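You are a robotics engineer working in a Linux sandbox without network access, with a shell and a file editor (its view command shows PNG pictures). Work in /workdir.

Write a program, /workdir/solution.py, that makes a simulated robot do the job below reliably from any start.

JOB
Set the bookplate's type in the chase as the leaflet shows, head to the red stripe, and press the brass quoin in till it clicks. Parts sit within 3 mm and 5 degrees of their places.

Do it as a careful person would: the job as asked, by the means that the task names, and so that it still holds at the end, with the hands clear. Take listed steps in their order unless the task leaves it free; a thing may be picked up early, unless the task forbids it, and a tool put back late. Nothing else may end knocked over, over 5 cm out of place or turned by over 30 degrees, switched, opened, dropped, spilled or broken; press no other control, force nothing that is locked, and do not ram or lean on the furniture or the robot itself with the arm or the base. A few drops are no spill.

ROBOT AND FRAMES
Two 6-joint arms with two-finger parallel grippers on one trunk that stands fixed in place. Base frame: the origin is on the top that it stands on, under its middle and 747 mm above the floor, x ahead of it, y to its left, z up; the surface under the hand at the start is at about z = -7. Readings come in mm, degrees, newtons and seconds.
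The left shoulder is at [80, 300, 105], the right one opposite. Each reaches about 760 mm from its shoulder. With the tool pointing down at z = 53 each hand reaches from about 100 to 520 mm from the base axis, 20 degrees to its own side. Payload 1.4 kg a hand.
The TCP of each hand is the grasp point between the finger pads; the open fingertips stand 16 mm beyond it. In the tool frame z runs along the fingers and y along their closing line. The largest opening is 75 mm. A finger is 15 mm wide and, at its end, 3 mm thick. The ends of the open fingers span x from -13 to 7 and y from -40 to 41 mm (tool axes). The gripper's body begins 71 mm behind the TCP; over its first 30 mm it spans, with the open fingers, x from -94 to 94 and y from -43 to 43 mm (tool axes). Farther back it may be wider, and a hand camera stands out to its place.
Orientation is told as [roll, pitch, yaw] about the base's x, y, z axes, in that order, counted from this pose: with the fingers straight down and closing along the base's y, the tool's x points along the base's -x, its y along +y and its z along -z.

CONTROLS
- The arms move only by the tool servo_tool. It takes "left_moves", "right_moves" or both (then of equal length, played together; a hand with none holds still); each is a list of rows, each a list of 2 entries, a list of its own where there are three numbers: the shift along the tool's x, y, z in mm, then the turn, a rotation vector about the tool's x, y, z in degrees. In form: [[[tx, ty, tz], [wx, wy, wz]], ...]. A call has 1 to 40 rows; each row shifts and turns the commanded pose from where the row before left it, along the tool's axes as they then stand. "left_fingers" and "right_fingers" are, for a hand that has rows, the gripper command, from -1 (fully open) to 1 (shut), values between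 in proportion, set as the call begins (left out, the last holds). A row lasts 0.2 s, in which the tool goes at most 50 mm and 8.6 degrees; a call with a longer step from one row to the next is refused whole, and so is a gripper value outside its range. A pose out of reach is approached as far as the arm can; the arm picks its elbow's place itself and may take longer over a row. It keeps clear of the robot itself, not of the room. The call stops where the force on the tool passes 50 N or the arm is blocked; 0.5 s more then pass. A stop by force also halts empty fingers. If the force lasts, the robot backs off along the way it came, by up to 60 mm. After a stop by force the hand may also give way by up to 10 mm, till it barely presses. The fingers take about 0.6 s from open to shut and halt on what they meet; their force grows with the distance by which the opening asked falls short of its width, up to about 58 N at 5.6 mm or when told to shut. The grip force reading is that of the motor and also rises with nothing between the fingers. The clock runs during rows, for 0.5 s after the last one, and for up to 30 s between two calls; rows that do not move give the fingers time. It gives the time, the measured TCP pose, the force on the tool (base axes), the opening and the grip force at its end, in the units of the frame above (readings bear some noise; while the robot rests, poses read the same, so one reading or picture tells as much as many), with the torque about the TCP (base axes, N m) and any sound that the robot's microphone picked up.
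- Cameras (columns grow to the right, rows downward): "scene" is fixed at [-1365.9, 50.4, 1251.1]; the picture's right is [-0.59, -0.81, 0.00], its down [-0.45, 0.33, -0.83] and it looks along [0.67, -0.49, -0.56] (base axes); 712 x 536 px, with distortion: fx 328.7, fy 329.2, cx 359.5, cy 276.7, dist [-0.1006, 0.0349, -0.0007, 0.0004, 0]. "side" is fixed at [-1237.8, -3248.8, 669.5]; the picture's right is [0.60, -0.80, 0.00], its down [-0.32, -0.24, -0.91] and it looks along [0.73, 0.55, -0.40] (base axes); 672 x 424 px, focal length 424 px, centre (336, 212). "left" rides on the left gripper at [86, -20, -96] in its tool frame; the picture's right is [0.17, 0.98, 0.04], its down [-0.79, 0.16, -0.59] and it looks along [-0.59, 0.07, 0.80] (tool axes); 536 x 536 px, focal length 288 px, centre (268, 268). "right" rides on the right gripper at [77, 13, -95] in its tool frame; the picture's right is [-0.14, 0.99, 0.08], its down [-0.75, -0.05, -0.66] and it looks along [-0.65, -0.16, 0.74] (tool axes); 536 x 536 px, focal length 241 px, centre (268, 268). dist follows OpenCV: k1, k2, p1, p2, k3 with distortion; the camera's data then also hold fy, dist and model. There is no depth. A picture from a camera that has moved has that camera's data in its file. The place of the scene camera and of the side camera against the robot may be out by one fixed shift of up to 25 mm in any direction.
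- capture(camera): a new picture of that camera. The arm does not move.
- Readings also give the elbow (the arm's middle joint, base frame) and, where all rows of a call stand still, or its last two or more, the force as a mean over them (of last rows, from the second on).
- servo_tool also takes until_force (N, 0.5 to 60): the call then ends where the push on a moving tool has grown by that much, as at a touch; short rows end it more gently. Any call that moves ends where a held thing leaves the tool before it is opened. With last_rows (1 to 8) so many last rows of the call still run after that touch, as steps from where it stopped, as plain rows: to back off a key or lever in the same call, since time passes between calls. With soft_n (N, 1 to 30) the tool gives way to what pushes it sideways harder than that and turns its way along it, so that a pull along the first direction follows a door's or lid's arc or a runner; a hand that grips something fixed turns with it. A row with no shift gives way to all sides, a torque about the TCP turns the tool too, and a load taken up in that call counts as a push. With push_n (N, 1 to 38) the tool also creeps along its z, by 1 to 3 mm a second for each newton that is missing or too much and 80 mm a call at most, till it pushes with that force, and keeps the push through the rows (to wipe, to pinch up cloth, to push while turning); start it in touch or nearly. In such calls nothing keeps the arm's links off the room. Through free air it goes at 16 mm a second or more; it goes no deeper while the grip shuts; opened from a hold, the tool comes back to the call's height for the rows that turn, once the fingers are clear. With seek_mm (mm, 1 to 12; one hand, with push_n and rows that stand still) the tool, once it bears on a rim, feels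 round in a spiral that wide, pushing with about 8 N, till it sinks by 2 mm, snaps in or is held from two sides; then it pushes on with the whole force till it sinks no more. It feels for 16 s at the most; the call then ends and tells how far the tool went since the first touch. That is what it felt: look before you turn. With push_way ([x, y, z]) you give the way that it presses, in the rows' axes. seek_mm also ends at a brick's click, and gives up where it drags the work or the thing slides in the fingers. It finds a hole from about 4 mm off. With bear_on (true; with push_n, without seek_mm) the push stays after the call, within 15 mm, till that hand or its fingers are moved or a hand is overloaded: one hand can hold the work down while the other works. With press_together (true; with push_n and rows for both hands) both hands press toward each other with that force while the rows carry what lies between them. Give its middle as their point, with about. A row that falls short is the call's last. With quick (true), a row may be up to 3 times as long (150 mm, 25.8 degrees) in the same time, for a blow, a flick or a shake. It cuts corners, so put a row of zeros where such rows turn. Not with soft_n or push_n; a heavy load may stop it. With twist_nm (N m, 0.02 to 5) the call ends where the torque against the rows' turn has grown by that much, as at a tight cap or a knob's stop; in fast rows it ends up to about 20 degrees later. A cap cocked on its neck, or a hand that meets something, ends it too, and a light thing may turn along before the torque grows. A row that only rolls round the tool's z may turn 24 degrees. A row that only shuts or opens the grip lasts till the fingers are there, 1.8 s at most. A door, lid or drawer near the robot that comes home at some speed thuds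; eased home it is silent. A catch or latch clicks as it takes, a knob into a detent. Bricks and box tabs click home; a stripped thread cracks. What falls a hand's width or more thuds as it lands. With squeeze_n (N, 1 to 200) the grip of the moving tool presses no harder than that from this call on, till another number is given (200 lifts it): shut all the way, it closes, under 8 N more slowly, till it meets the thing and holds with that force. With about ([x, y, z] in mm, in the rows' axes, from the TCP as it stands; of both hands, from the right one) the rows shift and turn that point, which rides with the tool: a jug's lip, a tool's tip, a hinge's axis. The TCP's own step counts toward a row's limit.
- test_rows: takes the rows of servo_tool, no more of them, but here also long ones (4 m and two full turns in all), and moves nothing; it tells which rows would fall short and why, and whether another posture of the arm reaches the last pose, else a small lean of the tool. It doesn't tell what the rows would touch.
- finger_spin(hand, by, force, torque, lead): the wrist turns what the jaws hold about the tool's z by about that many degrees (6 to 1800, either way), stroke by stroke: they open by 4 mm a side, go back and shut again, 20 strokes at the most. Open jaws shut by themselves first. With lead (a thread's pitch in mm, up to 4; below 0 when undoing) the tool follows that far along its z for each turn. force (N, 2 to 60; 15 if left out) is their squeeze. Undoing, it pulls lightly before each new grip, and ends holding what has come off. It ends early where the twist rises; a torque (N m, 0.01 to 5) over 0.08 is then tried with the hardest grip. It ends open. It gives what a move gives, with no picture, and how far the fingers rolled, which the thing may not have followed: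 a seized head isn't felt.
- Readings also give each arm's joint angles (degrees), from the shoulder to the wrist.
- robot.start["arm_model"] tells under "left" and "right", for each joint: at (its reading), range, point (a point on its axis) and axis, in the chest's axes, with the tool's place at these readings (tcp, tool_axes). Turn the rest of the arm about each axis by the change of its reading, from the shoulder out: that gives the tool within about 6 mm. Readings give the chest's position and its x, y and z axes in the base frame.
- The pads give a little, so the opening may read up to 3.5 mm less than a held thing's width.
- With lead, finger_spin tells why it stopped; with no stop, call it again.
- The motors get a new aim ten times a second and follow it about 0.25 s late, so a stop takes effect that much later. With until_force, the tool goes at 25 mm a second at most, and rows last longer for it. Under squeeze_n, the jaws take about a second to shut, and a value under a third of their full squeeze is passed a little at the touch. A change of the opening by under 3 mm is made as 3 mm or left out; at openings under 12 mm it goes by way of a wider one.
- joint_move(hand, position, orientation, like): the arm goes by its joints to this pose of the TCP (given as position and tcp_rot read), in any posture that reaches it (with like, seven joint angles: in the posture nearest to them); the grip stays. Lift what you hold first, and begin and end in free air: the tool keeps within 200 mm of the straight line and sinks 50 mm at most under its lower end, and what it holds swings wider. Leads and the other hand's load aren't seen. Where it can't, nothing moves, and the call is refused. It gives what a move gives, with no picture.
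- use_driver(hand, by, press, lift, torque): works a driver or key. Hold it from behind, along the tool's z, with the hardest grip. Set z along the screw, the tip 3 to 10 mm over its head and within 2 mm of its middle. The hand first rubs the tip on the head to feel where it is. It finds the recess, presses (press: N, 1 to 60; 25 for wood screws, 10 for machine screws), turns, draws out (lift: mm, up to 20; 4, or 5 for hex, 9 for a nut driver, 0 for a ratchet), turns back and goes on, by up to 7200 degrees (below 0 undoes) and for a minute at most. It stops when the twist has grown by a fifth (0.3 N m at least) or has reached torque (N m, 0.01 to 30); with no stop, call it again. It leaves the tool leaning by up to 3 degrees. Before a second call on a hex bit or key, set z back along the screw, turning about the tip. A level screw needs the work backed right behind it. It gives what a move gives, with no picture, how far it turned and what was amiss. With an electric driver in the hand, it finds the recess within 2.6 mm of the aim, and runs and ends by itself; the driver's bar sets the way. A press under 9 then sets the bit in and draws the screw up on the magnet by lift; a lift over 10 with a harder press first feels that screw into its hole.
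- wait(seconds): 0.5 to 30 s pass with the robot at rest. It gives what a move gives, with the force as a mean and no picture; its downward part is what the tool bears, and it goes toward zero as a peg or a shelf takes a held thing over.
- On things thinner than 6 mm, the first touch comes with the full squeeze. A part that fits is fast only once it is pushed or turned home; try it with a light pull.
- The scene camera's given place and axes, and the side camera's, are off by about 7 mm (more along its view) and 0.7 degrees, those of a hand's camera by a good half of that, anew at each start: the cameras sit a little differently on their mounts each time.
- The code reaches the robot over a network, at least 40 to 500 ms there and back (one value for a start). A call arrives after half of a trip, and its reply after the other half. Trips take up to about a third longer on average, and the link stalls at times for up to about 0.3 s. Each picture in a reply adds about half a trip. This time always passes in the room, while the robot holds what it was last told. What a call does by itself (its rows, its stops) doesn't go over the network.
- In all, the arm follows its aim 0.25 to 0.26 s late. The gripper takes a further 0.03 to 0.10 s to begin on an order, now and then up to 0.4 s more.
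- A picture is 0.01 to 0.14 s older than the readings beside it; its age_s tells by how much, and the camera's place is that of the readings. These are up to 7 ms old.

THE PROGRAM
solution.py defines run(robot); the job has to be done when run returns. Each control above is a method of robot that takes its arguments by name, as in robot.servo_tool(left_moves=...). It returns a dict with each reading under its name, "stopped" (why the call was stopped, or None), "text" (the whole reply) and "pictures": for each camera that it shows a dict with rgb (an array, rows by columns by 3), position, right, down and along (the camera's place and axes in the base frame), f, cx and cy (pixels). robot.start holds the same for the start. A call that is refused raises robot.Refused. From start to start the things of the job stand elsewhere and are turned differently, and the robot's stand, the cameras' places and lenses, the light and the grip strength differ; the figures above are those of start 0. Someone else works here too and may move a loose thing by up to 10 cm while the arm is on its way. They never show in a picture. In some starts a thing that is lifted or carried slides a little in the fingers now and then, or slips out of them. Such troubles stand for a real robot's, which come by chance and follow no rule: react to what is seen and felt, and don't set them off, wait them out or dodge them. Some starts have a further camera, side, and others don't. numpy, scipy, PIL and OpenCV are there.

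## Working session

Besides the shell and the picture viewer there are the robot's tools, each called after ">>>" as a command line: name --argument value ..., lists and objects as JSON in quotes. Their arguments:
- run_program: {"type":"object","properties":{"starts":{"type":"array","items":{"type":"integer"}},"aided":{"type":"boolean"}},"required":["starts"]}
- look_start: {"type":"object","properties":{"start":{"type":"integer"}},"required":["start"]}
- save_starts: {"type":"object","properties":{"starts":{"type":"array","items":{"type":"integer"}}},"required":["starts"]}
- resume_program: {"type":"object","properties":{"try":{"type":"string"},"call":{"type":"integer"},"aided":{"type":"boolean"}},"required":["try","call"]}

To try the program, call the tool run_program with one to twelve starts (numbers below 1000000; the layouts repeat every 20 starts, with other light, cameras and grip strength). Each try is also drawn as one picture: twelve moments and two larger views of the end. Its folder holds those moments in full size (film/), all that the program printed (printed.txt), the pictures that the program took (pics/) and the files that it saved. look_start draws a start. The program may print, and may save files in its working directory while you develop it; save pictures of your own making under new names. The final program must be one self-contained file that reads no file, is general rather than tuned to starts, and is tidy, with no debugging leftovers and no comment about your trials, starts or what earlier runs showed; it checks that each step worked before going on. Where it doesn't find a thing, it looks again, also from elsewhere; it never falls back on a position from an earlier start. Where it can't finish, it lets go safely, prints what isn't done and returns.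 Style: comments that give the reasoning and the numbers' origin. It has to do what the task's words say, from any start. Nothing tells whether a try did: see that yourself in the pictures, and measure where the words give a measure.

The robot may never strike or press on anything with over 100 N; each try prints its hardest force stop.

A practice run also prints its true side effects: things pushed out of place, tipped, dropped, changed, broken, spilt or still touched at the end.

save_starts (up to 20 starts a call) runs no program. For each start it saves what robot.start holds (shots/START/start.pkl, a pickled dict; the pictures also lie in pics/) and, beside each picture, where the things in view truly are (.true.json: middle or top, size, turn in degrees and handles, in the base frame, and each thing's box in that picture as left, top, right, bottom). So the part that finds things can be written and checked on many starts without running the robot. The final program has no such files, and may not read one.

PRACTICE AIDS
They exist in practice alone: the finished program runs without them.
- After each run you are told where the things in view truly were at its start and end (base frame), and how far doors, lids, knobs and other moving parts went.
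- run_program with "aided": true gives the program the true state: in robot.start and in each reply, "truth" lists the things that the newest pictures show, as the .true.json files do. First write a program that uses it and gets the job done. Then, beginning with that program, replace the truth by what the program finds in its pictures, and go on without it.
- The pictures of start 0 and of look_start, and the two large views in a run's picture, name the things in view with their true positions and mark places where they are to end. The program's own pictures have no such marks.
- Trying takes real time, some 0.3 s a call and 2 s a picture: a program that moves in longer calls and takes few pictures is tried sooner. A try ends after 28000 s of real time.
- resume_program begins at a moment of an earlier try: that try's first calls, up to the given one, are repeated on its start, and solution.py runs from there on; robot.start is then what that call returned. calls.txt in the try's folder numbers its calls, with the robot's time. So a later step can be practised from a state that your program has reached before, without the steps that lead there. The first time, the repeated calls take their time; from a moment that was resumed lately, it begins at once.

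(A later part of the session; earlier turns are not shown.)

View /workdir/dev/pics/last.png

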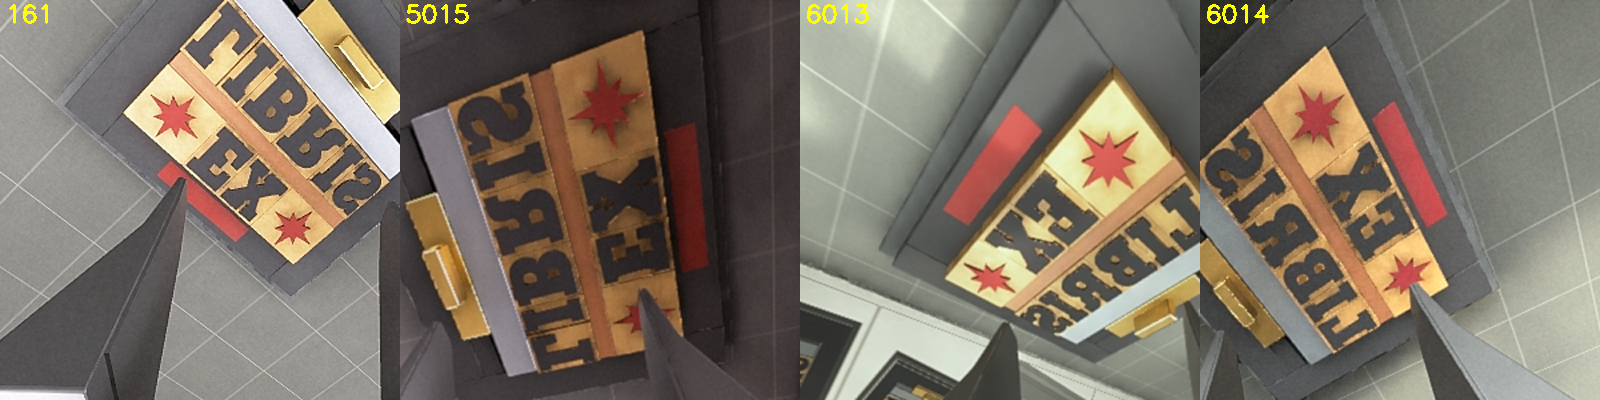

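```bash
cd /workdir/dev && cat src/10_* src/20_* | grep -v '#D$'
```

```text
"""Set the bookplate's type in the chase as the leaflet shows it, and lock it with the quoin.

The parts fit to a millimetre, while the arms' readings are some millimetres and degrees out. So:
- The ruling of the cutting mat tells each hand camera where it truly is; that calibrates the arms.
- The chase and the parts are found by fitting wire models to edges, and letters are read by their outlines.
- A planner chooses arm and grip. Where no one grip leads into the chase, the part goes by way of the mat.
- The last millimetres are felt: the soft arm presses each part against a wall or its neighbour.
- Each step is checked in a picture. After a trouble the hand backs off, looks round, and goes on from what it sees.
"""

import collections
import contextlib
import copy
import functools
import itertools

import cv2
import numpy as np
from scipy import fft, ndimage
from scipy.optimize import least_squares
from scipy.spatial.transform import Rotation


class Trouble(Exception):
    """A step did not work. Whoever catches this looks again (at the spot, or else under the hand) and tries anew."""

    def __init__(self, message, spot=None):
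        super().__init__(message)
        self.spot = spot


class NoWay(Trouble):
    """A step could not be planned, so nothing has moved."""


# A picture with too little in it can also leave a fit without a solution; a new look mends that too.
MISHAPS = (Trouble, ValueError, IndexError, ArithmeticError, cv2.error)


# ======================================================================================
# Poses: 4 x 4 matrices, mm and degrees. "World" is the base frame with z = 0 on the mat.
# ======================================================================================

def turn(axis, degrees):
    """Turn about x (0), y (1) or z (2); an array of angles gives an array of poses."""
    angle = np.radians(degrees)
    pose = np.zeros(np.shape(angle) + (4, 4))
    i, j = (axis + 1) % 3, (axis + 2) % 3
    pose[..., 3, 3] = pose[..., axis, axis] = 1
    pose[..., i, i] = pose[..., j, j] = np.cos(angle)
    pose[..., j, i] = np.sin(angle)
    pose[..., i, j] = -pose[..., j, i]
    return pose


def shift(x=0.0, y=0.0, z=0.0):
    pose = np.eye(4)
    pose[:3, 3] = x, y, z
    return pose


def flat(x, y, z, yaw):
    return shift(x, y, z) @ turn(2, yaw)


def raised(pose, height):
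    return shift(z=height) @ pose


def from_vector(vector):
    """Pose from a shift (3 numbers) and a rotation vector (3 numbers)."""
    pose = shift(*vector[:3])
    pose[:3, :3] = cv2.Rodrigues(np.radians(np.asarray(vector[3:6], float)))[0]
    return pose


def to_vector(pose):
    return np.r_[pose[:3, 3], Rotation.from_matrix(pose[:3, :3]).as_rotvec(degrees=True)]


inv = np.linalg.inv


def norm(vectors):
    return np.linalg.norm(vectors, axis=-1)


def carry(pose, points):
    """Points given in the pose's own axes, expressed in its parent's."""
    return np.asarray(points, float) @ pose[:3, :3].T + pose[:3, 3]


def carry_each(poses, points):
    return points @ poses[:, :3, :3].transpose(0, 2, 1) + poses[:, None, :3, 3]


def yaw_of(pose):
    return np.degrees(np.arctan2(pose[1, 0], pose[0, 0]))


def wrap(value, period=360.0):
    return (value + period / 2) % period - period / 2


def apart(a, b):
    """Distance and angle between two poses."""
    step = to_vector(inv(a) @ b)
    return norm(step[:3]), norm(step[3:])


def between(a, b, mm, degrees):
    """Poses along the straight way from a to b (without a), in steps no longer than given."""
    step = to_vector(inv(a) @ b)
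    count = int(max(1, np.ceil(norm(step[:3]) / mm), np.ceil(norm(step[3:]) / degrees)))
    return [a @ from_vector(step * (i + 1) / count) for i in range(count)]


# ======================================================================================
# Kinematics. The lengths are those of robot.start["arm_model"] with the upper arm
# upright, the forearm level and the tool down. Both arms use the same signs here.
# ======================================================================================

SIDE = {"left": 1, "right": -1}
TOOL_DOWN = np.diag([-1.0, 1.0, -1.0, 1.0])
SHOULDER_OUT, UPPER_ARM, FOREARM, WRIST_LINK = 20.0, 264.0, (245.0, 0.0, 60.0), 74.0
WRIST_TO_TCP = (-44.0, 0.0, -166.3)
# The ranges of arm_model, less a degree; the first joint never needs to face backward.
JOINT_RANGE = np.array([[-135, 135], [-87, 117], [15, 174], [-87, 87], [-87, 87], [-117, 117]], float)


def foot_of(side):
    return np.array([60.0, 300.0 * SIDE[side], 105.0])


def link_poses(side, joints):
    """Frames at shoulder, elbow, both wrist joints and TCP, for one or many postures."""
    q = np.moveaxis(np.asarray(joints, float), -1, 0)
    shoulder = shift(*foot_of(side)) @ turn(2, q[0]) @ shift(SHOULDER_OUT) @ turn(1, q[1])
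    elbow = shoulder @ shift(z=UPPER_ARM) @ turn(1, q[2] - 90)
    pitch = elbow @ shift(*FOREARM) @ turn(1, q[3] - 90)
    wrist = pitch @ shift(z=-WRIST_LINK) @ turn(0, q[4])
    return shoulder, elbow, pitch, wrist, wrist @ turn(2, q[5]) @ shift(*WRIST_TO_TCP) @ TOOL_DOWN


def forward(side, joints):
    return link_poses(side, joints)[-1]


def inverse(side, pose):
    """The elbow-up posture for one or many TCP poses. Where the arm is too short it comes
    out stretched straight, which is beyond the elbow's range."""
    hand = pose @ TOOL_DOWN
    wrist = (hand @ inv(shift(*WRIST_TO_TCP)))[..., :3, 3] - foot_of(side)
    swing = np.arctan2(wrist[..., 1], wrist[..., 0])
    rest = turn(2, -np.degrees(swing)) @ hand
    lean = np.arctan2(rest[..., 0, 2], rest[..., 2, 2])
    tilt = np.arcsin(np.clip(-rest[..., 1, 2], -1, 1))
    spin = np.arctan2(rest[..., 1, 0], rest[..., 1, 1])
    out = norm(wrist[..., :2]) - SHOULDER_OUT + WRIST_LINK * np.sin(lean)
    up = wrist[..., 2] + WRIST_LINK * np.cos(lean)
    fore = norm(FOREARM)
    span = np.clip(np.hypot(out, up), 20, UPPER_ARM + fore - 0.01)
    shoulder = np.arctan2(out, up) - np.arccos((UPPER_ARM**2 + span**2 - fore**2) / (2 * UPPER_ARM * span))
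    elbow = np.arccos((span**2 - UPPER_ARM**2 - fore**2) / (2 * UPPER_ARM * fore)) + np.arctan2(FOREARM[2], FOREARM[0])
    return np.degrees(np.stack([swing, shoulder, elbow, lean - shoulder - elbow + np.pi, tilt, spin], -1))


def joint_room(joints):
    """Degrees left to the nearest joint limit; below zero out of reach."""
    return np.minimum(joints - JOINT_RANGE[:, 0], JOINT_RANGE[:, 1] - joints).min(-1)


def gravity_torque(side, joints):
    """Weight's torque (N m) on joints 2 to 5. The masses are rough: the calibration
    fits a factor to each torque."""
    frames = link_poses(side, joints)
    at = [frame[..., :3, 3] for frame in frames[:4]]
    hand = at[3] - 70 * frames[3][..., :3, 2]
    lumps = [(1.3, (at[0] + at[1]) / 2), (1.0, (at[1] + at[2]) / 2), (0.9, at[3]), (0.8, hand)]
    torques = []
    for joint in range(4):
        axis = frames[joint][..., :3, 1 if joint < 3 else 0]
        lever = sum(mass * (centre - at[joint]) for mass, centre in lumps[joint:])
        torques.append((lever[..., 0] * axis[..., 1] - lever[..., 1] * axis[..., 0]) * 0.00981)
    return np.stack(torques, -1)


# ======================================================================================
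# Pictures, and the cutting mat's grid as a measuring target
# ======================================================================================

# The grey mat is ruled in 13 by 19 cells over 680 by 960 mm (measured against the arms' travel).
GRID_PITCH = np.array([680 / 13, 960 / 19])
GRID_HEIGHT = 0.6  # things stand this much lower than the ruling seems to lie


class View:
    """One picture. `pose` is the camera's (x right, y down, z along) in the world."""

    def __init__(self, picture):
        self.rgb = np.ascontiguousarray(picture["rgb"], np.uint8)
        self.focal = float(picture["f"])
        self.centre = np.array([picture["cx"], picture["cy"]], float) - 0.5  # counted in pixel middles
        self.size = np.array(self.rgb.shape[1::-1])
        u, _, v = np.linalg.svd(np.c_[picture["right"], picture["down"], picture["along"]])
        self.told_pose = shift(*picture["position"])
        self.told_pose[:3, :3] = u @ v
        self.pose = self.told_pose
        self.open_sight = np.ones(self.rgb.shape[:2], np.uint8)  # 0 where the own hand hides the room
        self.tint = np.zeros(2)  # the hue in which this camera shows the grey mat
        self.pieces, self.piece_hues = line_pieces(self.rgb)
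        self.on_grid = False

    @property
    def eye(self):
        return self.pose[:3, 3]

    def edges(self):
        return edge_field(self.rgb, 1.0, 0.04)

    def yellow(self):
        """High on bare wood and low on both the black and the red ink, even where that gleams."""
        return self.rgb @ np.float32([0, 1, -0.5])

    def project(self, points):
        local = (np.asarray(points, float) - self.eye) @ self.pose[:3, :3]
        return local[..., :2] / np.maximum(local[..., 2:], 1.0) * self.focal + self.centre

    def rays(self, pixels):
        """Directions in the camera's own axes."""
        slope = (np.asarray(pixels, float) - self.centre) / self.focal
        return np.concatenate([slope, np.ones(slope.shape[:-1] + (1,))], -1)

    def shows(self, points, border=3):
        """Which points lie inside the picture and are not behind the own hand."""
        pixels = self.project(points)
        inside = ((pixels > border) & (pixels < self.size - 1 - border)).all(-1)
        index = np.clip(np.round(pixels), 0, self.size - 1).astype(int)
        return inside & (self.open_sight[index[..., 1], index[..., 0]] > 0)


def sample(image, pixels):
    """Image values at an array (rows, columns, 2) of pixel positions."""
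    where = np.clip(pixels, -1e4, 1e4).astype(np.float32)
    return cv2.remap(image, where, None, cv2.INTER_LINEAR, borderMode=cv2.BORDER_REPLICATE)


def hue(rgb):
    """Red against green and green against blue, as logarithms: these hardly change with the light."""
    levels = np.log(np.float32(rgb) + 12)
    return levels[..., :2] - levels[..., 1:]


def ridge_points(rgb):
    """Pixels on thin light lines with the same ground to either side: mask, exact places, normals."""
    grey = cv2.GaussianBlur(np.log(rgb.mean(2, dtype=np.float32) + 20), (0, 0), 1.1)
    first, second = np.float32([[-0.5, 0, 0.5]]), np.float32([[1, -2, 1]])
    gx, gy, xx, yy = (cv2.filter2D(grey, -1, k) for k in (first, first.T, second, second.T))
    xy = cv2.filter2D(gx, -1, first.T)
    a, b = (cv2.GaussianBlur(v, (0, 0), 1.0) for v in (yy - xx, -2 * xy))
    angle = 0.5 * np.arctan2(b, a)
    nx, ny = np.cos(angle), np.sin(angle)
    bend = -(xx * nx * nx + 2 * xy * nx * ny + yy * ny * ny)
    to_crest = (gx * nx + gy * ny) / np.maximum(bend, 1e-6)
    pixels, normal = np.dstack(np.indices(grey.shape)[::-1]), np.dstack([nx, ny])
    one, other = sample(grey, pixels - 3.5 * normal), sample(grey, pixels + 3.5 * normal)
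    rise = grey - np.maximum(one, other)
    # The thresholds lie just over the grain; the lines are 3 to 20 % lighter than the mat.
    mask = ((bend > 0.003) & (abs(to_crest) < 0.7) & (rise > 0.012)
            & (abs(one - other) < 0.03 + 0.5 * rise) & (np.hypot(a, b) > 0.0015))
    mask[:4] = mask[-4:] = mask[:, :4] = mask[:, -4:] = False
    return mask, pixels + to_crest[..., None] * normal, angle


def line_pieces(rgb):
    """Straight pieces of thin light lines, as (count, 2 ends, 2) pixels, and their hues."""
    mask, places, angle = ridge_points(rgb)
    runs = []
    for direction in np.arange(8) * np.pi / 8:
        alike = mask & (np.cos(2 * (angle - direction)) > 0.72)
        _, labels, stats, _ = cv2.connectedComponentsWithStats(alike.astype(np.uint8))
        for label in 1 + np.nonzero(stats[1:, 4] >= 12)[0]:
            x, y, w, h = stats[label, :4]
            rows, columns = np.nonzero(labels[y:y + h, x:x + w] == label)
            runs.append((rows + y, columns + x))
    used = np.zeros(mask.shape, bool)
    pieces, colours = [], []
    for run in sorted(runs, key=lambda r: -len(r[0])):
        if used[run].mean() > 0.3:
            continue
        middle = places[run].mean(0)
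        spread, axes = np.linalg.eigh(np.cov((places[run] - middle).T))
        half = np.sqrt(3 * spread[1]) * axes[:, 1]
        if spread[0] < 0.35**2 and norm(half) > 5.5:
            used[run] = True
            pieces.append([middle - half, middle + half])
            colours.append(rgb[run].mean(0))
    return np.reshape(pieces, (-1, 2, 2)), hue(np.reshape(colours, (-1, 3)))


def steep_pieces(view, pose):
    """Rays to the ends of the grey line pieces that the camera looks down on, and their lengths.
    (The green mat next door has a ruling of its own, and wood has a grain.)"""
    rays = view.rays(view.pieces)
    steep = ((rays @ pose[2, :3]) / norm(rays)).max(1, initial=-1) < -0.35
    steep &= norm((view.piece_hues - view.tint) / [0.12, 0.25]) < 1
    steep &= view.open_sight[tuple(np.round(view.pieces.mean(1)).astype(int).T[::-1])] > 0
    return rays[steep], norm(view.pieces[steep, 0] - view.pieces[steep, 1])


def search_grid(view, guess):
    """A first camera pose in the grid's axes, from a guess that may be 8 degrees and a
    fifth of the height out. It holds but for quarter turns and whole cells; of those it
    takes the nearest to the guess."""
    rays, length = steep_pieces(view, guess)
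    if len(rays) < 8:
        return None
    planes = np.cross(rays[:, 0], rays[:, 1])
    planes /= norm(planes)[:, None]
    # With the right tilt all lines run along two directions that are square to each other.
    best = (0.0, guess)
    for a, b in itertools.product(np.arange(-8.0, 8.1), repeat=2):
        tilted = from_vector([0, 0, 0, a, b, 0]) @ guess
        heading = np.degrees(np.arctan2(planes @ tilted[1, :3], planes @ tilted[0, :3]))
        votes = np.exp(-(wrap(heading[:, None] - heading, 90) / 1.2) ** 2) @ length
        if votes.max() > best[0]:
            best = (votes.max(), turn(2, -wrap(heading[votes.argmax()], 90)) @ tilted)
    normals = planes @ best[1][:3, :3].T
    family, each = (abs(normals[:, 1]) > abs(normals[:, 0])).astype(int), np.arange(len(rays))
    fair = abs(normals[each, 1 - family]) < 0.04

    def askew(vector):
        return ((normals @ from_vector(np.r_[0, 0, 0, vector])[:3, :3].T)[each, 1 - family] * length)[fair]

    fix = least_squares(lambda v: np.r_[askew(v), 0.1 * v], np.zeros(3), loss="cauchy", f_scale=0.3).x
    pose = from_vector(np.r_[0, 0, 0, fix]) @ best[1]
    # At the right height the lines repeat with the pitch; their phase gives the position.
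    world = rays @ pose[:3, :3].T
    slope = (world[each, :, family] / -world[..., 2]).mean(1)
    heights = guess[2, 3] * np.arange(0.8, 1.2, 0.002)
    waves = np.array([(length * fair * (family == k)) @ np.exp(2j * np.pi * np.outer(slope, heights) / GRID_PITCH[k])
                      for k in (0, 1)])
    peak = abs(waves).sum(0).argmax()
    phase = -np.angle(waves[:, peak]) / (2 * np.pi) * GRID_PITCH
    pose[:3, 3] = *(guess[:2, 3] + wrap(phase - guess[:2, 3], GRID_PITCH)), heights[peak]
    return pose


def refine_on_grid(view, start, trust):
    """Camera pose in the grid's axes from a start within a few mm, and the length of the
    lines that bear it out (pixels, in the poorer direction). `trust` is the start's
    spread (mm, degrees); it decides where the lines leave something open."""
    rays, length = steep_pieces(view, start)
    if len(rays) < 6:
        return start, 0.0
    each, pose = np.arange(len(rays)), start
    stiffness = 1 / np.repeat(trust, 3) ** 2
    for scale in (6.0, 3.0, 1.5, 0.8, 0.4, 0.3, 0.3):  # pixels; narrowing sheds the strays
        world = rays @ pose[:3, :3].T
        ends = pose[:2, 3] + world[..., :2] * (pose[2, 3] / -world[..., 2:])
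        family = abs(ends[:, 0] - ends[:, 1]).argmin(1)
        line = np.round(ends[each, :, family].mean(1) / GRID_PITCH[family]) * GRID_PITCH[family]
        # Each line spans a plane with the eye; a piece's ends should lie in it.
        plane = np.zeros((len(rays), 3))
        plane[each, family], plane[:, 2] = pose[2, 3], line - pose[family, 3]
        pixels = (view.focal / norm(plane @ pose[:3, :2]))[:, None]
        miss = (world * plane[:, None]).sum(2) * pixels
        by_shift = np.zeros(world.shape)
        by_shift[each, :, family], by_shift[..., 2] = -world[..., 2], world[each, :, family]
        slopes = np.concatenate([by_shift, np.radians(np.cross(world, plane[:, None]))], 2) * pixels[..., None]
        # A piece of 30 pixels is placed to about 0.2 pixels.
        weight = length / 30 / (1 + (miss**2).max(1) / scale**2) ** 2 / max(0.2, scale / 3) ** 2
        moved = np.r_[pose[:3, 3] - start[:3, 3], to_vector(pose @ inv(start))[3:]]
        step = np.linalg.solve(np.einsum("n,nki,nkj->ij", weight, slopes, slopes) + np.diag(stiffness),
                               -np.einsum("n,nki,nk->i", weight, slopes, miss) - stiffness * moved)
        pose = shift(*pose[:3, 3]) @ from_vector(step) @ shift(*-pose[:3, 3]) @ pose
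    good = abs(miss).max(1) < 0.7
    return pose, min(length[good & (family == k)].sum() for k in (0, 1))
```

```bash
cd /workdir/dev && cat src/80_* src/85_* | grep -v '#D$'
```

```text
# ======================================================================================
# Where there is room. The leaflet is found by its outline. Bottles, bookends, cloth and
# walls are all paler than the mat: they are where most views see something pale.
# ======================================================================================

ROOM = np.array([[-200.0, -720.0], [860.0, 800.0]])
FOOT_PLATE = centred(86, 216, 22)  # under each arm


def cells_of(points, table, step):
    """Index into a 2-D or 3-D table over the room."""
    index = ((points[..., :table.ndim] - np.r_[ROOM[0], 0][:table.ndim]) / step + 0.5).astype(int)
    return tuple(np.moveaxis(np.clip(index, 0, np.array(table.shape) - 1), -1, 0))


def is_grey(hues):
    """Neither as orange as the bench nor as green as the other mat."""
    return (hues.sum(-1) < 0.3) & (hues @ [-1, 1] < 0.25)


def bare_mat(view, grid):
    """The corners of those quarters of the mat's cells of which the view shows both ruled sides."""
    ruling = np.zeros(view.rgb.shape[:2], np.uint8)
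    cv2.polylines(ruling, list(np.int32(view.pieces[is_grey(view.piece_hues - view.tint)].round())), False, 1, 3)
    crossings, ways = np.array(list(itertools.product(itertools.product(range(-18, 19), repeat=2),
                                                      itertools.product((-0.5, 0.5), repeat=2)))).swapaxes(0, 1)

    def in_quarters(shares):
        return (crossings[:, None] + ways[:, None] * shares) * GRID_PITCH @ grid[:3, :2].T + grid[:3, 3]

    seen = True
    for side in np.eye(2):
        points = in_quarters(np.outer(np.linspace(0.2, 1, 5), side))
        seen &= (sample(ruling, view.project(points)) * view.shows(points)).sum(1) >= 4
    return in_quarters([[0, 0], [1, 0], [1, 1], [0, 1]])[seen]


def foreignness(view, quarters):
    """How likely each pixel shows something that stands on the bench: 0 for wood, the green mat, and the grey
    mat as far as it goes on from its ruled quarters without an edge; 1 for what is paler than that; else 0.6."""
    small = cv2.resize(cv2.medianBlur(view.rgb, 9), None, fx=0.25, fy=0.25, interpolation=cv2.INTER_AREA)
    level, grey, square = np.log(small.mean(2, dtype=np.float32) + 20), is_grey(hue(small) - view.tint), np.ones((3, 3))
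    ruled = np.zeros_like(level)
    for quarter in view.project(quarters):
        cv2.fillConvexPoly(ruled, np.int32(quarter - 1.5), 1, shift=2)
    smooth = grey & (view.open_sight[2::4, 2::4] > 0) & (cv2.morphologyEx(level, cv2.MORPH_GRADIENT, square) < 0.08)
    regions, count = ndimage.label(ndimage.binary_opening(smooth, square))
    mat = np.float32(np.r_[0, ndimage.mean(ruled, regions, 1 + np.arange(count)) > 0.1][regions])
    total, weight = (sum(cv2.GaussianBlur(image, (0, 0), width) / width**2 for width in (3, 10, 40))
                     for image in (mat * level, mat))
    foreign = np.clip(0.6 + 2 * (level - total / (weight + 1e-20)), 0.6, 1) * grey * (1 - cv2.dilate(mat, square))
    return cv2.resize(foreign, tuple(view.size))


class Leaflet:
    """A board of 430 by 308 mm that leans back by 30 degrees. Its foot is a long pale edge that faces the robot."""

    BOARD = np.array([[-215, 154, 272], [-215, 0, 4.7], [215, 0, 4.7], [215, 154, 272]])
    DEPTH = 200  # with its prop

    def __init__(self, views, grid):
        outline = Shape()
        for (a, b), outward in zip(itertools.pairwise(self.BOARD), ((-1, 0, 0), (0, -1, 0), (1, 0, 0))):
            outline.line(a, b, [(0, -0.87, 0.5)] * 2, outward, step=12)

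        def best_of(guesses):
            fits = [(fit_edges(views, outline.scaled(size), pose, [20, 8, 0, 0, 0, 3, 0.04], reach=16), size)
                    for pose, size in guesses]
            return max(fits, key=lambda pair: pair[0].score * (pair[0].count > 100))

        # Where shade falls on one half, only the line of its foot is sure, not the middle.
        feet = [best_of([(pose, 0.9)])[0].pose for pose in self.pale_edges(views, grid)]
        fit, size = best_of((foot @ shift(x), 0.94) for foot in feet for x in range(-180, 181, 30))
        fit, size = best_of((fit.pose @ shift(x), size) for x in range(-50, 51, 20) for size in (0.92, 1.02))
        # It may have caught on the printed frame, 10 mm inside either side.
        fit, size = best_of((fit.pose @ shift(x), size * fit.size + more) for x in (-5, 0, 5) for more in (0, 0.025, 0.05))
        if fit.score < 0.4:
            raise Trouble("the leaflet was not found")
        self.frame = fit.pose @ np.diag([size * fit.size] * 3 + [1])

    def pale_edges(self, views, grid):
        """Poses along the four clearest edges of the board's length, with grey in front and pale behind."""
        points = level_grid(BENCH + [[250, 0], [100, 0]], 5.0, self.BOARD[1, 2])
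        pale = np.float32(from_above(views, points, lambda view: foreignness(view, bare_mat(view, grid)) ** 2))
        wood = np.float32(from_above(views, points, warmth))
        yaws, matches = np.arange(-150, -29, 3), []
        for yaw in yaws:
            behind, before = (cv2.line(np.zeros((91, 91), np.float32), *np.int32(45.5 + ends[:, 1::-1]), 1, 2)
                              for ends in carry(turn(2, yaw), [[[-42, y, 0], [42, y, 0]] for y in (2, -3)]))
            matches.append((cv2.filter2D(pale, -1, behind - before) - cv2.filter2D(wood, -1, before)) / behind.sum())
        match, yaw = np.max(matches, axis=0), yaws[np.argmax(matches, axis=0)]
        peaks = np.argwhere(match == ndimage.maximum_filter(match, 21))
        return [flat(*points[i, j, :2], 0, yaw[i, j]) for i, j in peaks[np.argsort(-match[tuple(peaks.T)])[:4]]]

    def height_at(self, spots, margin):
        x, y, _ = np.moveaxis(carry(inv(self.frame), spots), -1, 0)
        height = np.interp(y + margin, self.BOARD[2:, 1], [0, self.BOARD[3, 2]]) * self.frame[2, 2]
        return height * (abs(x) < self.BOARD[3, 0] + margin) * (y < self.DEPTH + margin)

    def hides(self, point):
        """True behind the board, where its own pictures seem to lie when they are taken for things on the bench."""
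        x, y, _ = carry(inv(self.frame), point)
        return y > 0 and abs(x) < self.BOARD[3, 0] + y

    def mask(self, view):
        """1 where the view shows the board."""
        edges = np.linspace(self.BOARD[:2], self.BOARD[:1:-1], 20)
        points = carry(self.frame, np.linspace(edges[:, 0], edges[:, 1], 20))
        ahead, mask = points[(points - view.eye) @ view.pose[:3, 2] > 10], np.zeros(view.rgb.shape[:2], np.float32)
        return cv2.fillConvexPoly(mask, cv2.convexHull(np.int32(view.project(ahead))), 1) if len(ahead) else mask


class Room:
    STEP = 10.0

    def __init__(self, views, grid):
        self.grid, self.leaflet, self.spots = grid, Leaflet(views, grid), level_grid(ROOM, self.STEP, 0.0)
        self.levels = np.arange(30, 300, 20)  # from just over the parts, of which some are pale too
        self.air = self.spots[:, :, None] + np.outer(self.levels, [0, 0, 1])
        self.votes, self.voices = np.zeros((2, *self.air.shape[:3]), np.float32)
        self.ruled, self.known = np.zeros((2, *self.spots.shape[:2]), bool)
        self.cameras, self.open_mat, self.doubt = [], None, None
        for view in views:
            self.take_in(view)

    def take_in(self, view):
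        """Let a view vote on every cell of air that it shows, unless a like view has done so."""
        if not view.on_grid or any(max(np.divide(apart(view.pose, pose), (60, 20))) < 1 for pose in self.cameras):
            return
        quarters = bare_mat(view, self.grid)
        if len(quarters) < 6:
            return
        self.cameras.append(view.pose)
        self.ruled[cells_of(quarters, self.ruled, self.STEP)] = True
        shown = view.shows(self.air)
        pixels = tuple(np.int32(view.project(self.air[shown]) + 0.5).T[::-1])
        # Against the leaflet nothing can be told.
        voice = (1 - self.leaflet.mask(view)[pixels]) * np.minimum(300 / norm(self.air[shown] - view.eye), 1) ** 2
        self.voices[shown] += voice
        self.votes[shown] += voice * foreignness(view, quarters)[pixels]

    def settle(self, stock):
        """Work out for each cell of air how likely it is taken up, with a soft rim of about 20 mm."""
        self.known |= stock.chase.covers(self.spots, 15)
        for thing in stock.lying:
            self.known |= thing.distance_to(self.spots) < 18
        for side in SIDE:
            self.known |= (abs(self.spots - foot_of(side))[..., :2] < FOOT_PLATE[1, :2] + 15).all(2)
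        share = (self.votes + 0.13) / (self.voices + 0.25)  # what no view shows comes out slightly doubtful
        solid = np.clip((share - 0.45) / 0.3, 0, 1) * ~self.known[..., None]
        solid = np.minimum.accumulate(solid, axis=2)  # nothing floats
        heights = np.arange(0, 400, self.STEP)
        solid = solid[..., abs(heights[:, None] - self.levels).argmin(1)] * (heights < 300)
        solid += 2 * (heights < self.leaflet.height_at(self.spots, 0)[..., None])
        self.open_mat = ndimage.binary_closing(self.ruled, np.ones((12, 12))) & (solid[..., 0] < 0.3)
        # Window sills overhang the bench at wrist height, from 80 mm beyond the ruling's far and left ends.
        local = carry(inv(self.grid), self.spots)[..., :2]
        solid[(local > np.percentile(local[self.ruled], 98, axis=0) + 80).any(2), 9:] = 1
        for lump in stock.lumps:  # often only one flank of it was seen
            solid[norm(self.spots - lump) < 35, :5] += 0.3
        self.doubt = ndimage.gaussian_filter(np.float32(solid), 1.2)


# ======================================================================================
# Choosing grips and ways
# ======================================================================================

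HOVER = 50.0  # a carried part's underside is this high: over the filled chase, which is 37 at most
SPARE = 16.0  # the fingers come down this much wider than the part
WRIST_MOTOR = corners((55, -30, -105), (100, 30, -40))  # it stands out ahead of the wrist; in the axes of its link
PAD = np.array([0.0, 0.0, TIP])  # midway between the fingers' ends


# One hand takes a part and brings it to a stop on the mat, or to the chase (stop: None). `hold` is the tool's
# pose in the part's axes, `price` that of getting there. With an opening of 0 the shut fingers shove the part.
Step = collections.namedtuple("Step", "thing arm hold width opening stop price")


def cheapest(prices, what, spot=None):
    """The index of the lowest price."""
    if prices.min() == np.inf:
        raise NoWay(f"no way was found to {what}", spot)
    return np.unravel_index(prices.argmin(), prices.shape)


def lean_price(kind, poses):
    """For each degree by which a part leans when it is let go. Up to 15 it settles by itself, unless it is tall."""
    return np.where(abs(poses[:, 2, :3]) @ kind.size < 50, 0.04, 100)


def about_pad(lean):
    return shift(*PAD) @ lean @ shift(*-PAD)


def far_edge(z):
    """Tool x of the fingers' sloping edge, as found by touch. Their other edge is straight, at 7.5."""
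    return -6.5 - 0.63 * (TIP - z)


def hand_points(opening):
    """Points on the hand's skin: those of the fingers, and those of body, camera and wrist."""
    slices = ((16, 2.8), (10, 3.8), (3, 5), (-5, 6.4), (-15, 8.7), (-32, 16))
    finger = [(x, y, z) for z, back in slices for x in np.linspace(far_edge(z), 7.5, 4) for y in (0, back)]
    hip = [*itertools.product((-58, -25, 8), [25], [-54]), (-63, 0, -34), (-63, 20, -34)]  # a finger's broad root
    bulk = [*on_finger(hip, 1, opening), *on_finger(hip, -1, opening), (-80, 0, -62),
            *itertools.product((-94, -60, -25, 9), (-46, 0, 46), (-70, -100)),
            *itertools.product((50, 78, 106), (-40, 0, 40), (-84, -125)),
            *itertools.product((-76, -12), (-28, 28), (-140, -190))]
    return np.r_[on_finger(finger, 1, opening), on_finger(finger, -1, opening)], np.array(bulk, float)


def own_gap(arm, frames, points):
    """For each posture: how far the hand is from where the robot halts it for meeting its own upper arm,
    foot or column. The margins are fitted to the answers of test_rows, and good to about 10 mm."""
    foot = foot_of(arm.side) * [1, 1, 0]
    shoulder, elbow = (frame[:, None, :3, 3] - foot for frame in frames[:2])
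    hand = carry_each(frames[-1], np.r_[points[points[:, 0] < 40], [arm.mount[:3, 3]]]) - foot  # the camera last
    along = np.clip(((hand - shoulder) * (elbow - shoulder)).sum(2, keepdims=True) / UPPER_ARM**2, 0, 1)
    return np.min([norm(hand - shoulder - along * (elbow - shoulder)).min(1) - 47,
                   norm(hand - np.clip(hand, *centred(28, 182, 35))).min(1) - 26,
                   norm(hand - np.clip(hand, 0, [0, 0, 105]))[:, -1] - 78], axis=0)


class Grip:
    """A way to hold a part: the tool's pose in the part's axes, and the width between the fingers."""

    def __init__(self, point, beyond, axis, flip, tilt, width, for_setting=False):
        across = [turn(2, 90), turn(2, 0), turn(0, 90)][axis]
        self.pose = shift(*point) @ across @ TOOL_DOWN @ turn(2, flip) @ turn(1, tilt) @ shift(*[0, 0, beyond] - PAD)
        self.width, self.for_setting = width, for_setting


@functools.cache
def grips_for(kind):
    """In the chase a part is held by its head and foot faces, high up, where the fingers need
    least room beside it. Only to be shifted or turned on the mat, it is held round its middle."""
    low, high = kind.handle
    depth = {"reglet": 9.0, "bar": 7.5, "L": 8.0, "quoin": high[2] - low[2] - 2}.get(kind.name, 11.0)
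    outline = [(x, 0, z) for z in np.arange(-10, TIP + 1) for x in (far_edge(z), 0, 7.5)]
    grips = []
    for flip, tilt in itertools.product((0, 180), range(-16, 17, 8) if kind.name == "quoin" else range(-24, 25, 8)):
        corner = 0 if kind.ink else 7.5 * abs(np.sin(np.radians(tilt)))
        grip = Grip([0, 0, high[2] - depth + corner], 0, 1, flip, tilt, high[1] - low[1], for_setting=True)
        if kind.ink:  # lines are set from left to right, so the fingers must not stand out to the left
            points = carry(grip.pose, outline)
            grip.pose = shift(max(0, low[0] + 1 - points[points[:, 2] < high[2] + 1, 0].min())) @ grip.pose
        grips.append(grip)
    for axis, flip, tilt in itertools.product(range(3), (0, 180), np.arange(-180, 180, 7.5)):
        low, high = kind.bounds if axis == 2 else kind.handle
        by_tab = kind.name == "quoin" and axis < 2
        beyond = 2 if by_tab else 4 * abs(np.cos(np.radians(2 * tilt)))  # aslant, a finger's corner reaches deeper
        grip, off_body = Grip((low + high) / 2, beyond, axis, flip, tilt, high[axis] - low[axis]), 0
        if by_tab:  # the fingers keep 2 mm from the quoin's body, and about half of the tab between them
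            points = carry(grip.pose, outline)
            off_body = max(0, low[2] + 2 - points[(abs(points[:, :2]) < kind.size[:2] / 2 + 1).all(1), 2].min())
            grip.pose = shift(z=off_body) @ grip.pose
        if grip.width < 60 and off_body < 10:
            grips.append(grip)
    return grips


def pushing_turns(rolls):
    """Tool poses, about the ends of the shut fingers, for a push along y. With a roll over 10 degrees
    the ends touch first, since a finger's back slopes by that much."""
    return np.array([turn(0, roll) @ TOOL_DOWN @ turn(2, flip) @ turn(1, tilt) @ shift(*-PAD)
                     for roll in rolls for flip in (0, 180) for tilt in (0, -10, 10, -20, 20)])


class Planner:
    """Prices hand poses among the things as they now lie. A price of 1 is about one more grip."""

    STEP = 2.0

    def __init__(self, arms, room, stock, shunned, but=None):
        self.arms, self.room, self.shunned = arms, room, shunned
        solids = [(thing.corners, 3) for thing in stock.lying if thing is not but]
        solids += [(carry(stock.chase.pose, corners(*box)), 3) for box in stock.chase.shape.boxes]
        solids += [([[*spot[:2], 37]], 20) for spot in stock.lumps]
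        # The foot of the robot's own mast, and each arm's plate and column, as the pictures show them.
        solids += [([[0, 0, 30]], 62)]
        for arm in arms:
            foot = (foot_of(arm.side) + arm.model.values[:3]) * [1, 1, 0]
            solids += [(foot + corners(*FOOT_PLATE), 3), ([foot + [0, 0, 150]], 60)]
        self.heights, leaflet = {}, room.leaflet.height_at(level_grid(ROOM, self.STEP, 0), margin=6)
        for arm, other in zip(arms, arms[::-1]):
            parked = carry(other.model.pose(other.mirrored(PARKED)), hand_points(FULL_OPENING)[1])
            self.heights[arm] = self.height_map(leaflet, solids + [(np.r_[parked, [foot_of(other.side)]], 50)])

    def height_map(self, ground, solids):
        table = np.zeros(ground.shape, np.float32)
        for points, margin in sorted(solids, key=lambda solid: np.max(solid[0], axis=0)[2]):
            points = np.array(points, float)
            hull = cv2.convexHull(np.int32((points[:, 1::-1] - ROOM[0, ::-1]) / self.STEP * 16))
            cv2.fillConvexPoly(table, hull, points[:, 2].max(), shift=4)
            cv2.polylines(table, [hull], True, points[:, 2].max(), round(2 * margin / self.STEP) - 1, shift=4)
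        return np.maximum(table, ground)

    def skin(self, arm, poses, joints, fingers, bulk):
        """For each pose: the fingers' least gap to what is known, that of the rest of the hand and
        the forearm, and the price of the doubt that they are in."""
        frames, hand = link_poses(arm.side, joints), np.r_[fingers, bulk]
        elbow, pitch = (frame[:, None, :3, 3] for frame in frames[1:3])
        forearm = pitch + (elbow - pitch) * np.linspace(-0.12, 0.5, 6)[:, None] - [0, 0, 35]
        points = np.concatenate([carry_each(poses, hand), forearm, carry_each(frames[2], WRIST_MOTOR)], 1)
        gaps = points[..., 2] - self.heights[arm][cells_of(points, self.heights[arm], self.STEP)]
        doubt = self.room.doubt[cells_of(points, self.room.doubt, Room.STEP)]
        own = np.minimum(own_gap(arm, frames, hand), norm(points[..., :2]).min(1) - 50)  # the mast stands on the origin
        return (gaps[:, :len(fingers)].min(1), np.minimum(gaps[:, len(fingers):].min(1), own + 20),
                5 * doubt.max(1) + 10 * doubt.mean(1) + np.interp(own, [-4, 12], [3, 0]))

    def price(self, arm, poses, opening, in_chase=False):
        """The price of working at each of these poses, coming from above; infinite where it cannot be done."""
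        shape, poses = poses.shape[:-2], poses.reshape(-1, 4, 4)
        prices = np.full(len(poses), np.inf)
        index = np.nonzero(poses[:, 2, 2] < -0.55)[0]
        joints = arm.model.posture(poses[index])
        room = np.minimum(joint_room(joints), joint_room(inverse(arm.side, shift(z=HOVER) @ forward(arm.side, joints))))
        index, joints, room = index[room > 4], joints[room > 4], room[room > 4]
        finger_gap, bulk_gap, doubt = self.skin(arm, poses[index], joints, *hand_points(opening))
        lean = np.degrees(np.arccos(np.minimum(-poses[index, 2, 2], 1)))
        price = doubt + (lean / (30 if in_chase else 50)) ** 2 + (5 / room) ** 2 + np.exp(-np.maximum(bulk_gap, 0) / 8)
        for pose in self.shunned:  # within about 25 mm and 25 degrees of what went wrong before
            price += 1.5 * np.exp(-(((poses[index] - pose) / [0.6, 0.6, 0.6, 25]) ** 2).sum((1, 2)))
        prices[index] = np.where((in_chase | (finger_gap > 2)) & (bulk_gap > 4), price, np.inf)
        return prices.reshape(shape)

    def grip_prices(self, poses, grips, lean=np.eye(4), spare=SPARE, in_chase=False):
        """Prices by pose of the part, arm and grip. The tool is turned by `lean` about the fingers' ends."""
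        widths = np.array([grip.width for grip in grips])
        tools = np.array(poses)[:, None] @ np.array([grip.pose @ about_pad(lean) for grip in grips])
        prices = np.zeros((len(poses), len(self.arms), len(grips)))
        for (i, arm), width in itertools.product(enumerate(self.arms), set(widths)):
            prices[:, i, widths == width] = self.price(arm, tools[:, widths == width], width + spare, in_chase)
        return prices

    def stops(self, kind, rests):
        """Poses for a part on the open mat, at places well apart that have room for it and the fingers."""
        heights = np.maximum(*self.heights.values())
        free = self.room.open_mat & (heights[cells_of(self.room.spots, heights, self.STEP)] == 0)
        space = ndimage.distance_transform_edt(free) * Room.STEP
        left, spots = space.copy(), []
        while left.max() > 35 and len(spots) < 18:
            spots.append(self.room.spots[np.unravel_index(left.argmax(), left.shape)])
            left[norm(self.room.spots - spots[-1]) < 80] = 0
        poses = [flat(*spot, yaw) @ rest for rest in rests for spot in spots for yaw in range(0, 360, 30)]
        poses = [pose for pose in poses if space[cells_of(carry(pose, kind.body.pieces[:, 0]), space, Room.STEP)].min() > 18]
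        if not poses:
            raise NoWay(f"the mat has no room for the {kind.name}")
        return np.array(poses)

    def shoves(self, thing):
        """Steps that shove a part about 60 mm along one of its own axes, over open mat."""
        level = min(thing.pose[:3, :2].T, key=lambda axis: abs(axis[2]))
        for yaw in np.degrees(np.arctan2(level[1], level[0])) + np.arange(0, 360, 90):
            frame = flat(*thing.middle[:2], 0, yaw)
            way, points = 70 * frame[:3, 1], carry(inv(frame), thing.corners)
            swept = thing.corners + np.linspace(0.2, 1, 12)[:, None, None] * way
            tools = []
            for tool in pushing_turns((13, -15, -30, -42)):
                fingers = carry(tool, hand_points(0)[0])
                lift = 3 - fingers[:, 2].min()
                ahead = fingers[fingers[:, 2] + lift < points[:, 2].max() + 4, 1].max()
                tools.append(frame @ shift(0, points[:, 1].min() - ahead - 7, lift) @ tool)
            for arm, heights in self.heights.items():
                if not heights[cells_of(swept, heights, self.STEP)].any():
                    prices = np.maximum(*(self.price(arm, shift(*move) @ tools, 0) for move in (0 * way, way)))
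                    hold = inv(thing.pose) @ tools[prices.argmin()]
                    yield Step(thing, arm, hold, 0, 0, shift(*way) @ thing.pose, prices.min())

    def ways_on(self, thing, last_prices):
        """Stops on the mat at which a part could be put down, turned or stood up, and taken anew; and by
        stop, arm and grip, the price from putting it down there to the end."""
        grips, rests = grips_for(thing.kind), thing.kind.stands()[:1 if thing.pose[2, 2] > 0.9 else None]
        stops = self.stops(thing.kind, rests)
        takes = puts = self.grip_prices(stops, grips)
        for lean in (-15, 15) if len(rests) > 1 else ():
            extra = abs(lean) * lean_price(thing.kind, stops)[:, None, None]
            puts = np.minimum(puts, self.grip_prices(stops, grips, turn(1, lean)) + extra)
        onward = last_prices
        for _ in range(3):
            prices = puts + 1 + (takes + onward).min((1, 2), keepdims=True)
            onward = np.minimum(last_prices, prices.min(0))
        return stops, prices

    def next_step(self, thing, goals, by_mat):
        """The first step of the cheapest way to get a part, in one grip, through its goal poses:
        directly or by way of the mat."""
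        kind, grips = thing.kind, grips_for(thing.kind)
        for_setting = np.array([grip.for_setting for grip in grips])
        # At a pinch a part is taken higher up, with the tool rolled a little, or with the fingers barely open
        # (priced as tighter still, which uses up the margin round things); but only to be put down again.
        most = 0 if kind.name == "quoin" else np.ptp(thing.corners[:, 2]) / 2 - 1.5
        ways = [(pose, min(lift, most), *way) for pose in [thing.pose, thing.pose @ turn(2, 180)][:1 + kind.either_way]
                for lift, *way in ((0, 0, SPARE, 0), (4, 0, SPARE, 0.5), (4, -12, SPARE, 1.5), (4, 12, SPARE, 1.5),
                                   (0, 0, 2, 2), (7, 0, 2, 3), (6, -24, SPARE, 4), (6, 24, SPARE, 4))]
        takes = np.array([self.grip_prices([raised(pose, lift)], grips, turn(0, roll), spare)[0]
                          + np.where(for_setting & (extra > 0), np.inf, extra) for pose, lift, roll, spare, extra in ways])
        if takes.min() > 4:  # too far, or hemmed in
            shoves = [(step.price + self.grip_prices([step.stop], grips).min() + 3, step) for step in self.shoves(thing)]
            price, step = min(shoves, key=lambda pair: pair[0], default=(np.inf, None))
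            if price < takes.min():
                return step
        stops = [None]
        ends = np.where(for_setting, self.grip_prices(goals, grips, in_chase=True).max(0, keepdims=True), np.inf)
        if by_mat or (takes.min(0) + ends).min() > 1.2:
            poses, prices = self.ways_on(thing, ends[0])
            stops, ends = [None, *poses], np.r_[ends + (np.inf if by_mat else 0), prices]
        totals = takes.min(0) + ends
        s, a, g = cheapest(totals, f"take the {kind.name}", thing.middle)
        thing.pose, lift, roll, spare, _ = ways[takes[:, a, g].argmin()]
        hold = inv(thing.pose) @ raised(thing.pose, lift) @ grips[g].pose @ about_pad(turn(0, roll))
        width = grips[g].width
        return Step(thing, self.arms[a], hold, width, width + max(spare, 7), stops[s], takes[:, a, g].min())

    def route(self, arm, goal, opening, load):
        """Postures from here to a goal posture, over or round what is in the way. `load` is points on the held
        part, in the tool's axes. The moving arm sags and cuts corners, so it arches up where it can."""
        fingers, bulk = hand_points(opening)
        fingers = np.r_[fingers, load]

        def leg(a, b, arch):
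            joints = np.linspace(a, b, 2 + int(max(abs(b - a) / [4, 5, 5, 8, 8, 12])))
            poses, true = forward(arm.side, joints), arm.model.pose(joints)
            lowest = (true[:, 2, :3] @ fingers.T).min(1) + true[:, 2, 3]
            even = np.linspace(lowest[0], lowest[-1], len(poses))
            ramp = 0.7 * norm(poses[:, None, :2, 3] - poses[[0, -1], :2, 3]).min(1)
            poses[:, 2, 3] += np.maximum(np.clip(arch, even, even + ramp) - lowest, 0)
            return inverse(arm.side, poses)[1:]

        def price(joints):
            finger_gap, bulk_gap, doubt = self.skin(arm, arm.model.pose(joints), joints, fingers, bulk)
            gap = np.minimum(finger_gap, bulk_gap)
            faults = (gap < 0) | (joint_room(joints) < -1.5)
            return (0.04 + doubt + 3 * np.exp(-np.maximum(gap, 0) / 10) + 1e3 * faults).sum()

        start = inverse(arm.side, arm.aim)
        ends = np.array([start, (start + goal) / 2, goal])
        ways = [[start, goal]] + [[start, np.r_[ends[1, 0], end[1:]], goal] for end in (start, goal)]
        levels = [inverse(arm.side, shift(*foot_of(arm.side)[:2] + [reach, 0], height) @ turn(1, -10) @ TOOL_DOWN)[1:5]
                  for reach, height in ((220, 100), (330, 100), (260, 170))]
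        for level in levels + [[-40, 125, 68, 0]]:  # the last is drawn in far enough to swing past the mast
            stops = [np.r_[swing, level, spin] for swing in (*ends[:, 0], ends[1, 0] / 2) for spin in ends[:, 5]]
            ways += [[start, stop, goal] for stop in stops] + [[start, stops[0], stops[8], goal]]
        best = min((np.concatenate([leg(a, b, arch) for a, b in itertools.pairwise(way)])
                    for way in ways for arch in (0, HOVER + 30)), key=price)
        if price(best) > 1e3:
            raise NoWay(f"no free way was found for the {arm.side} arm")
        return best
```

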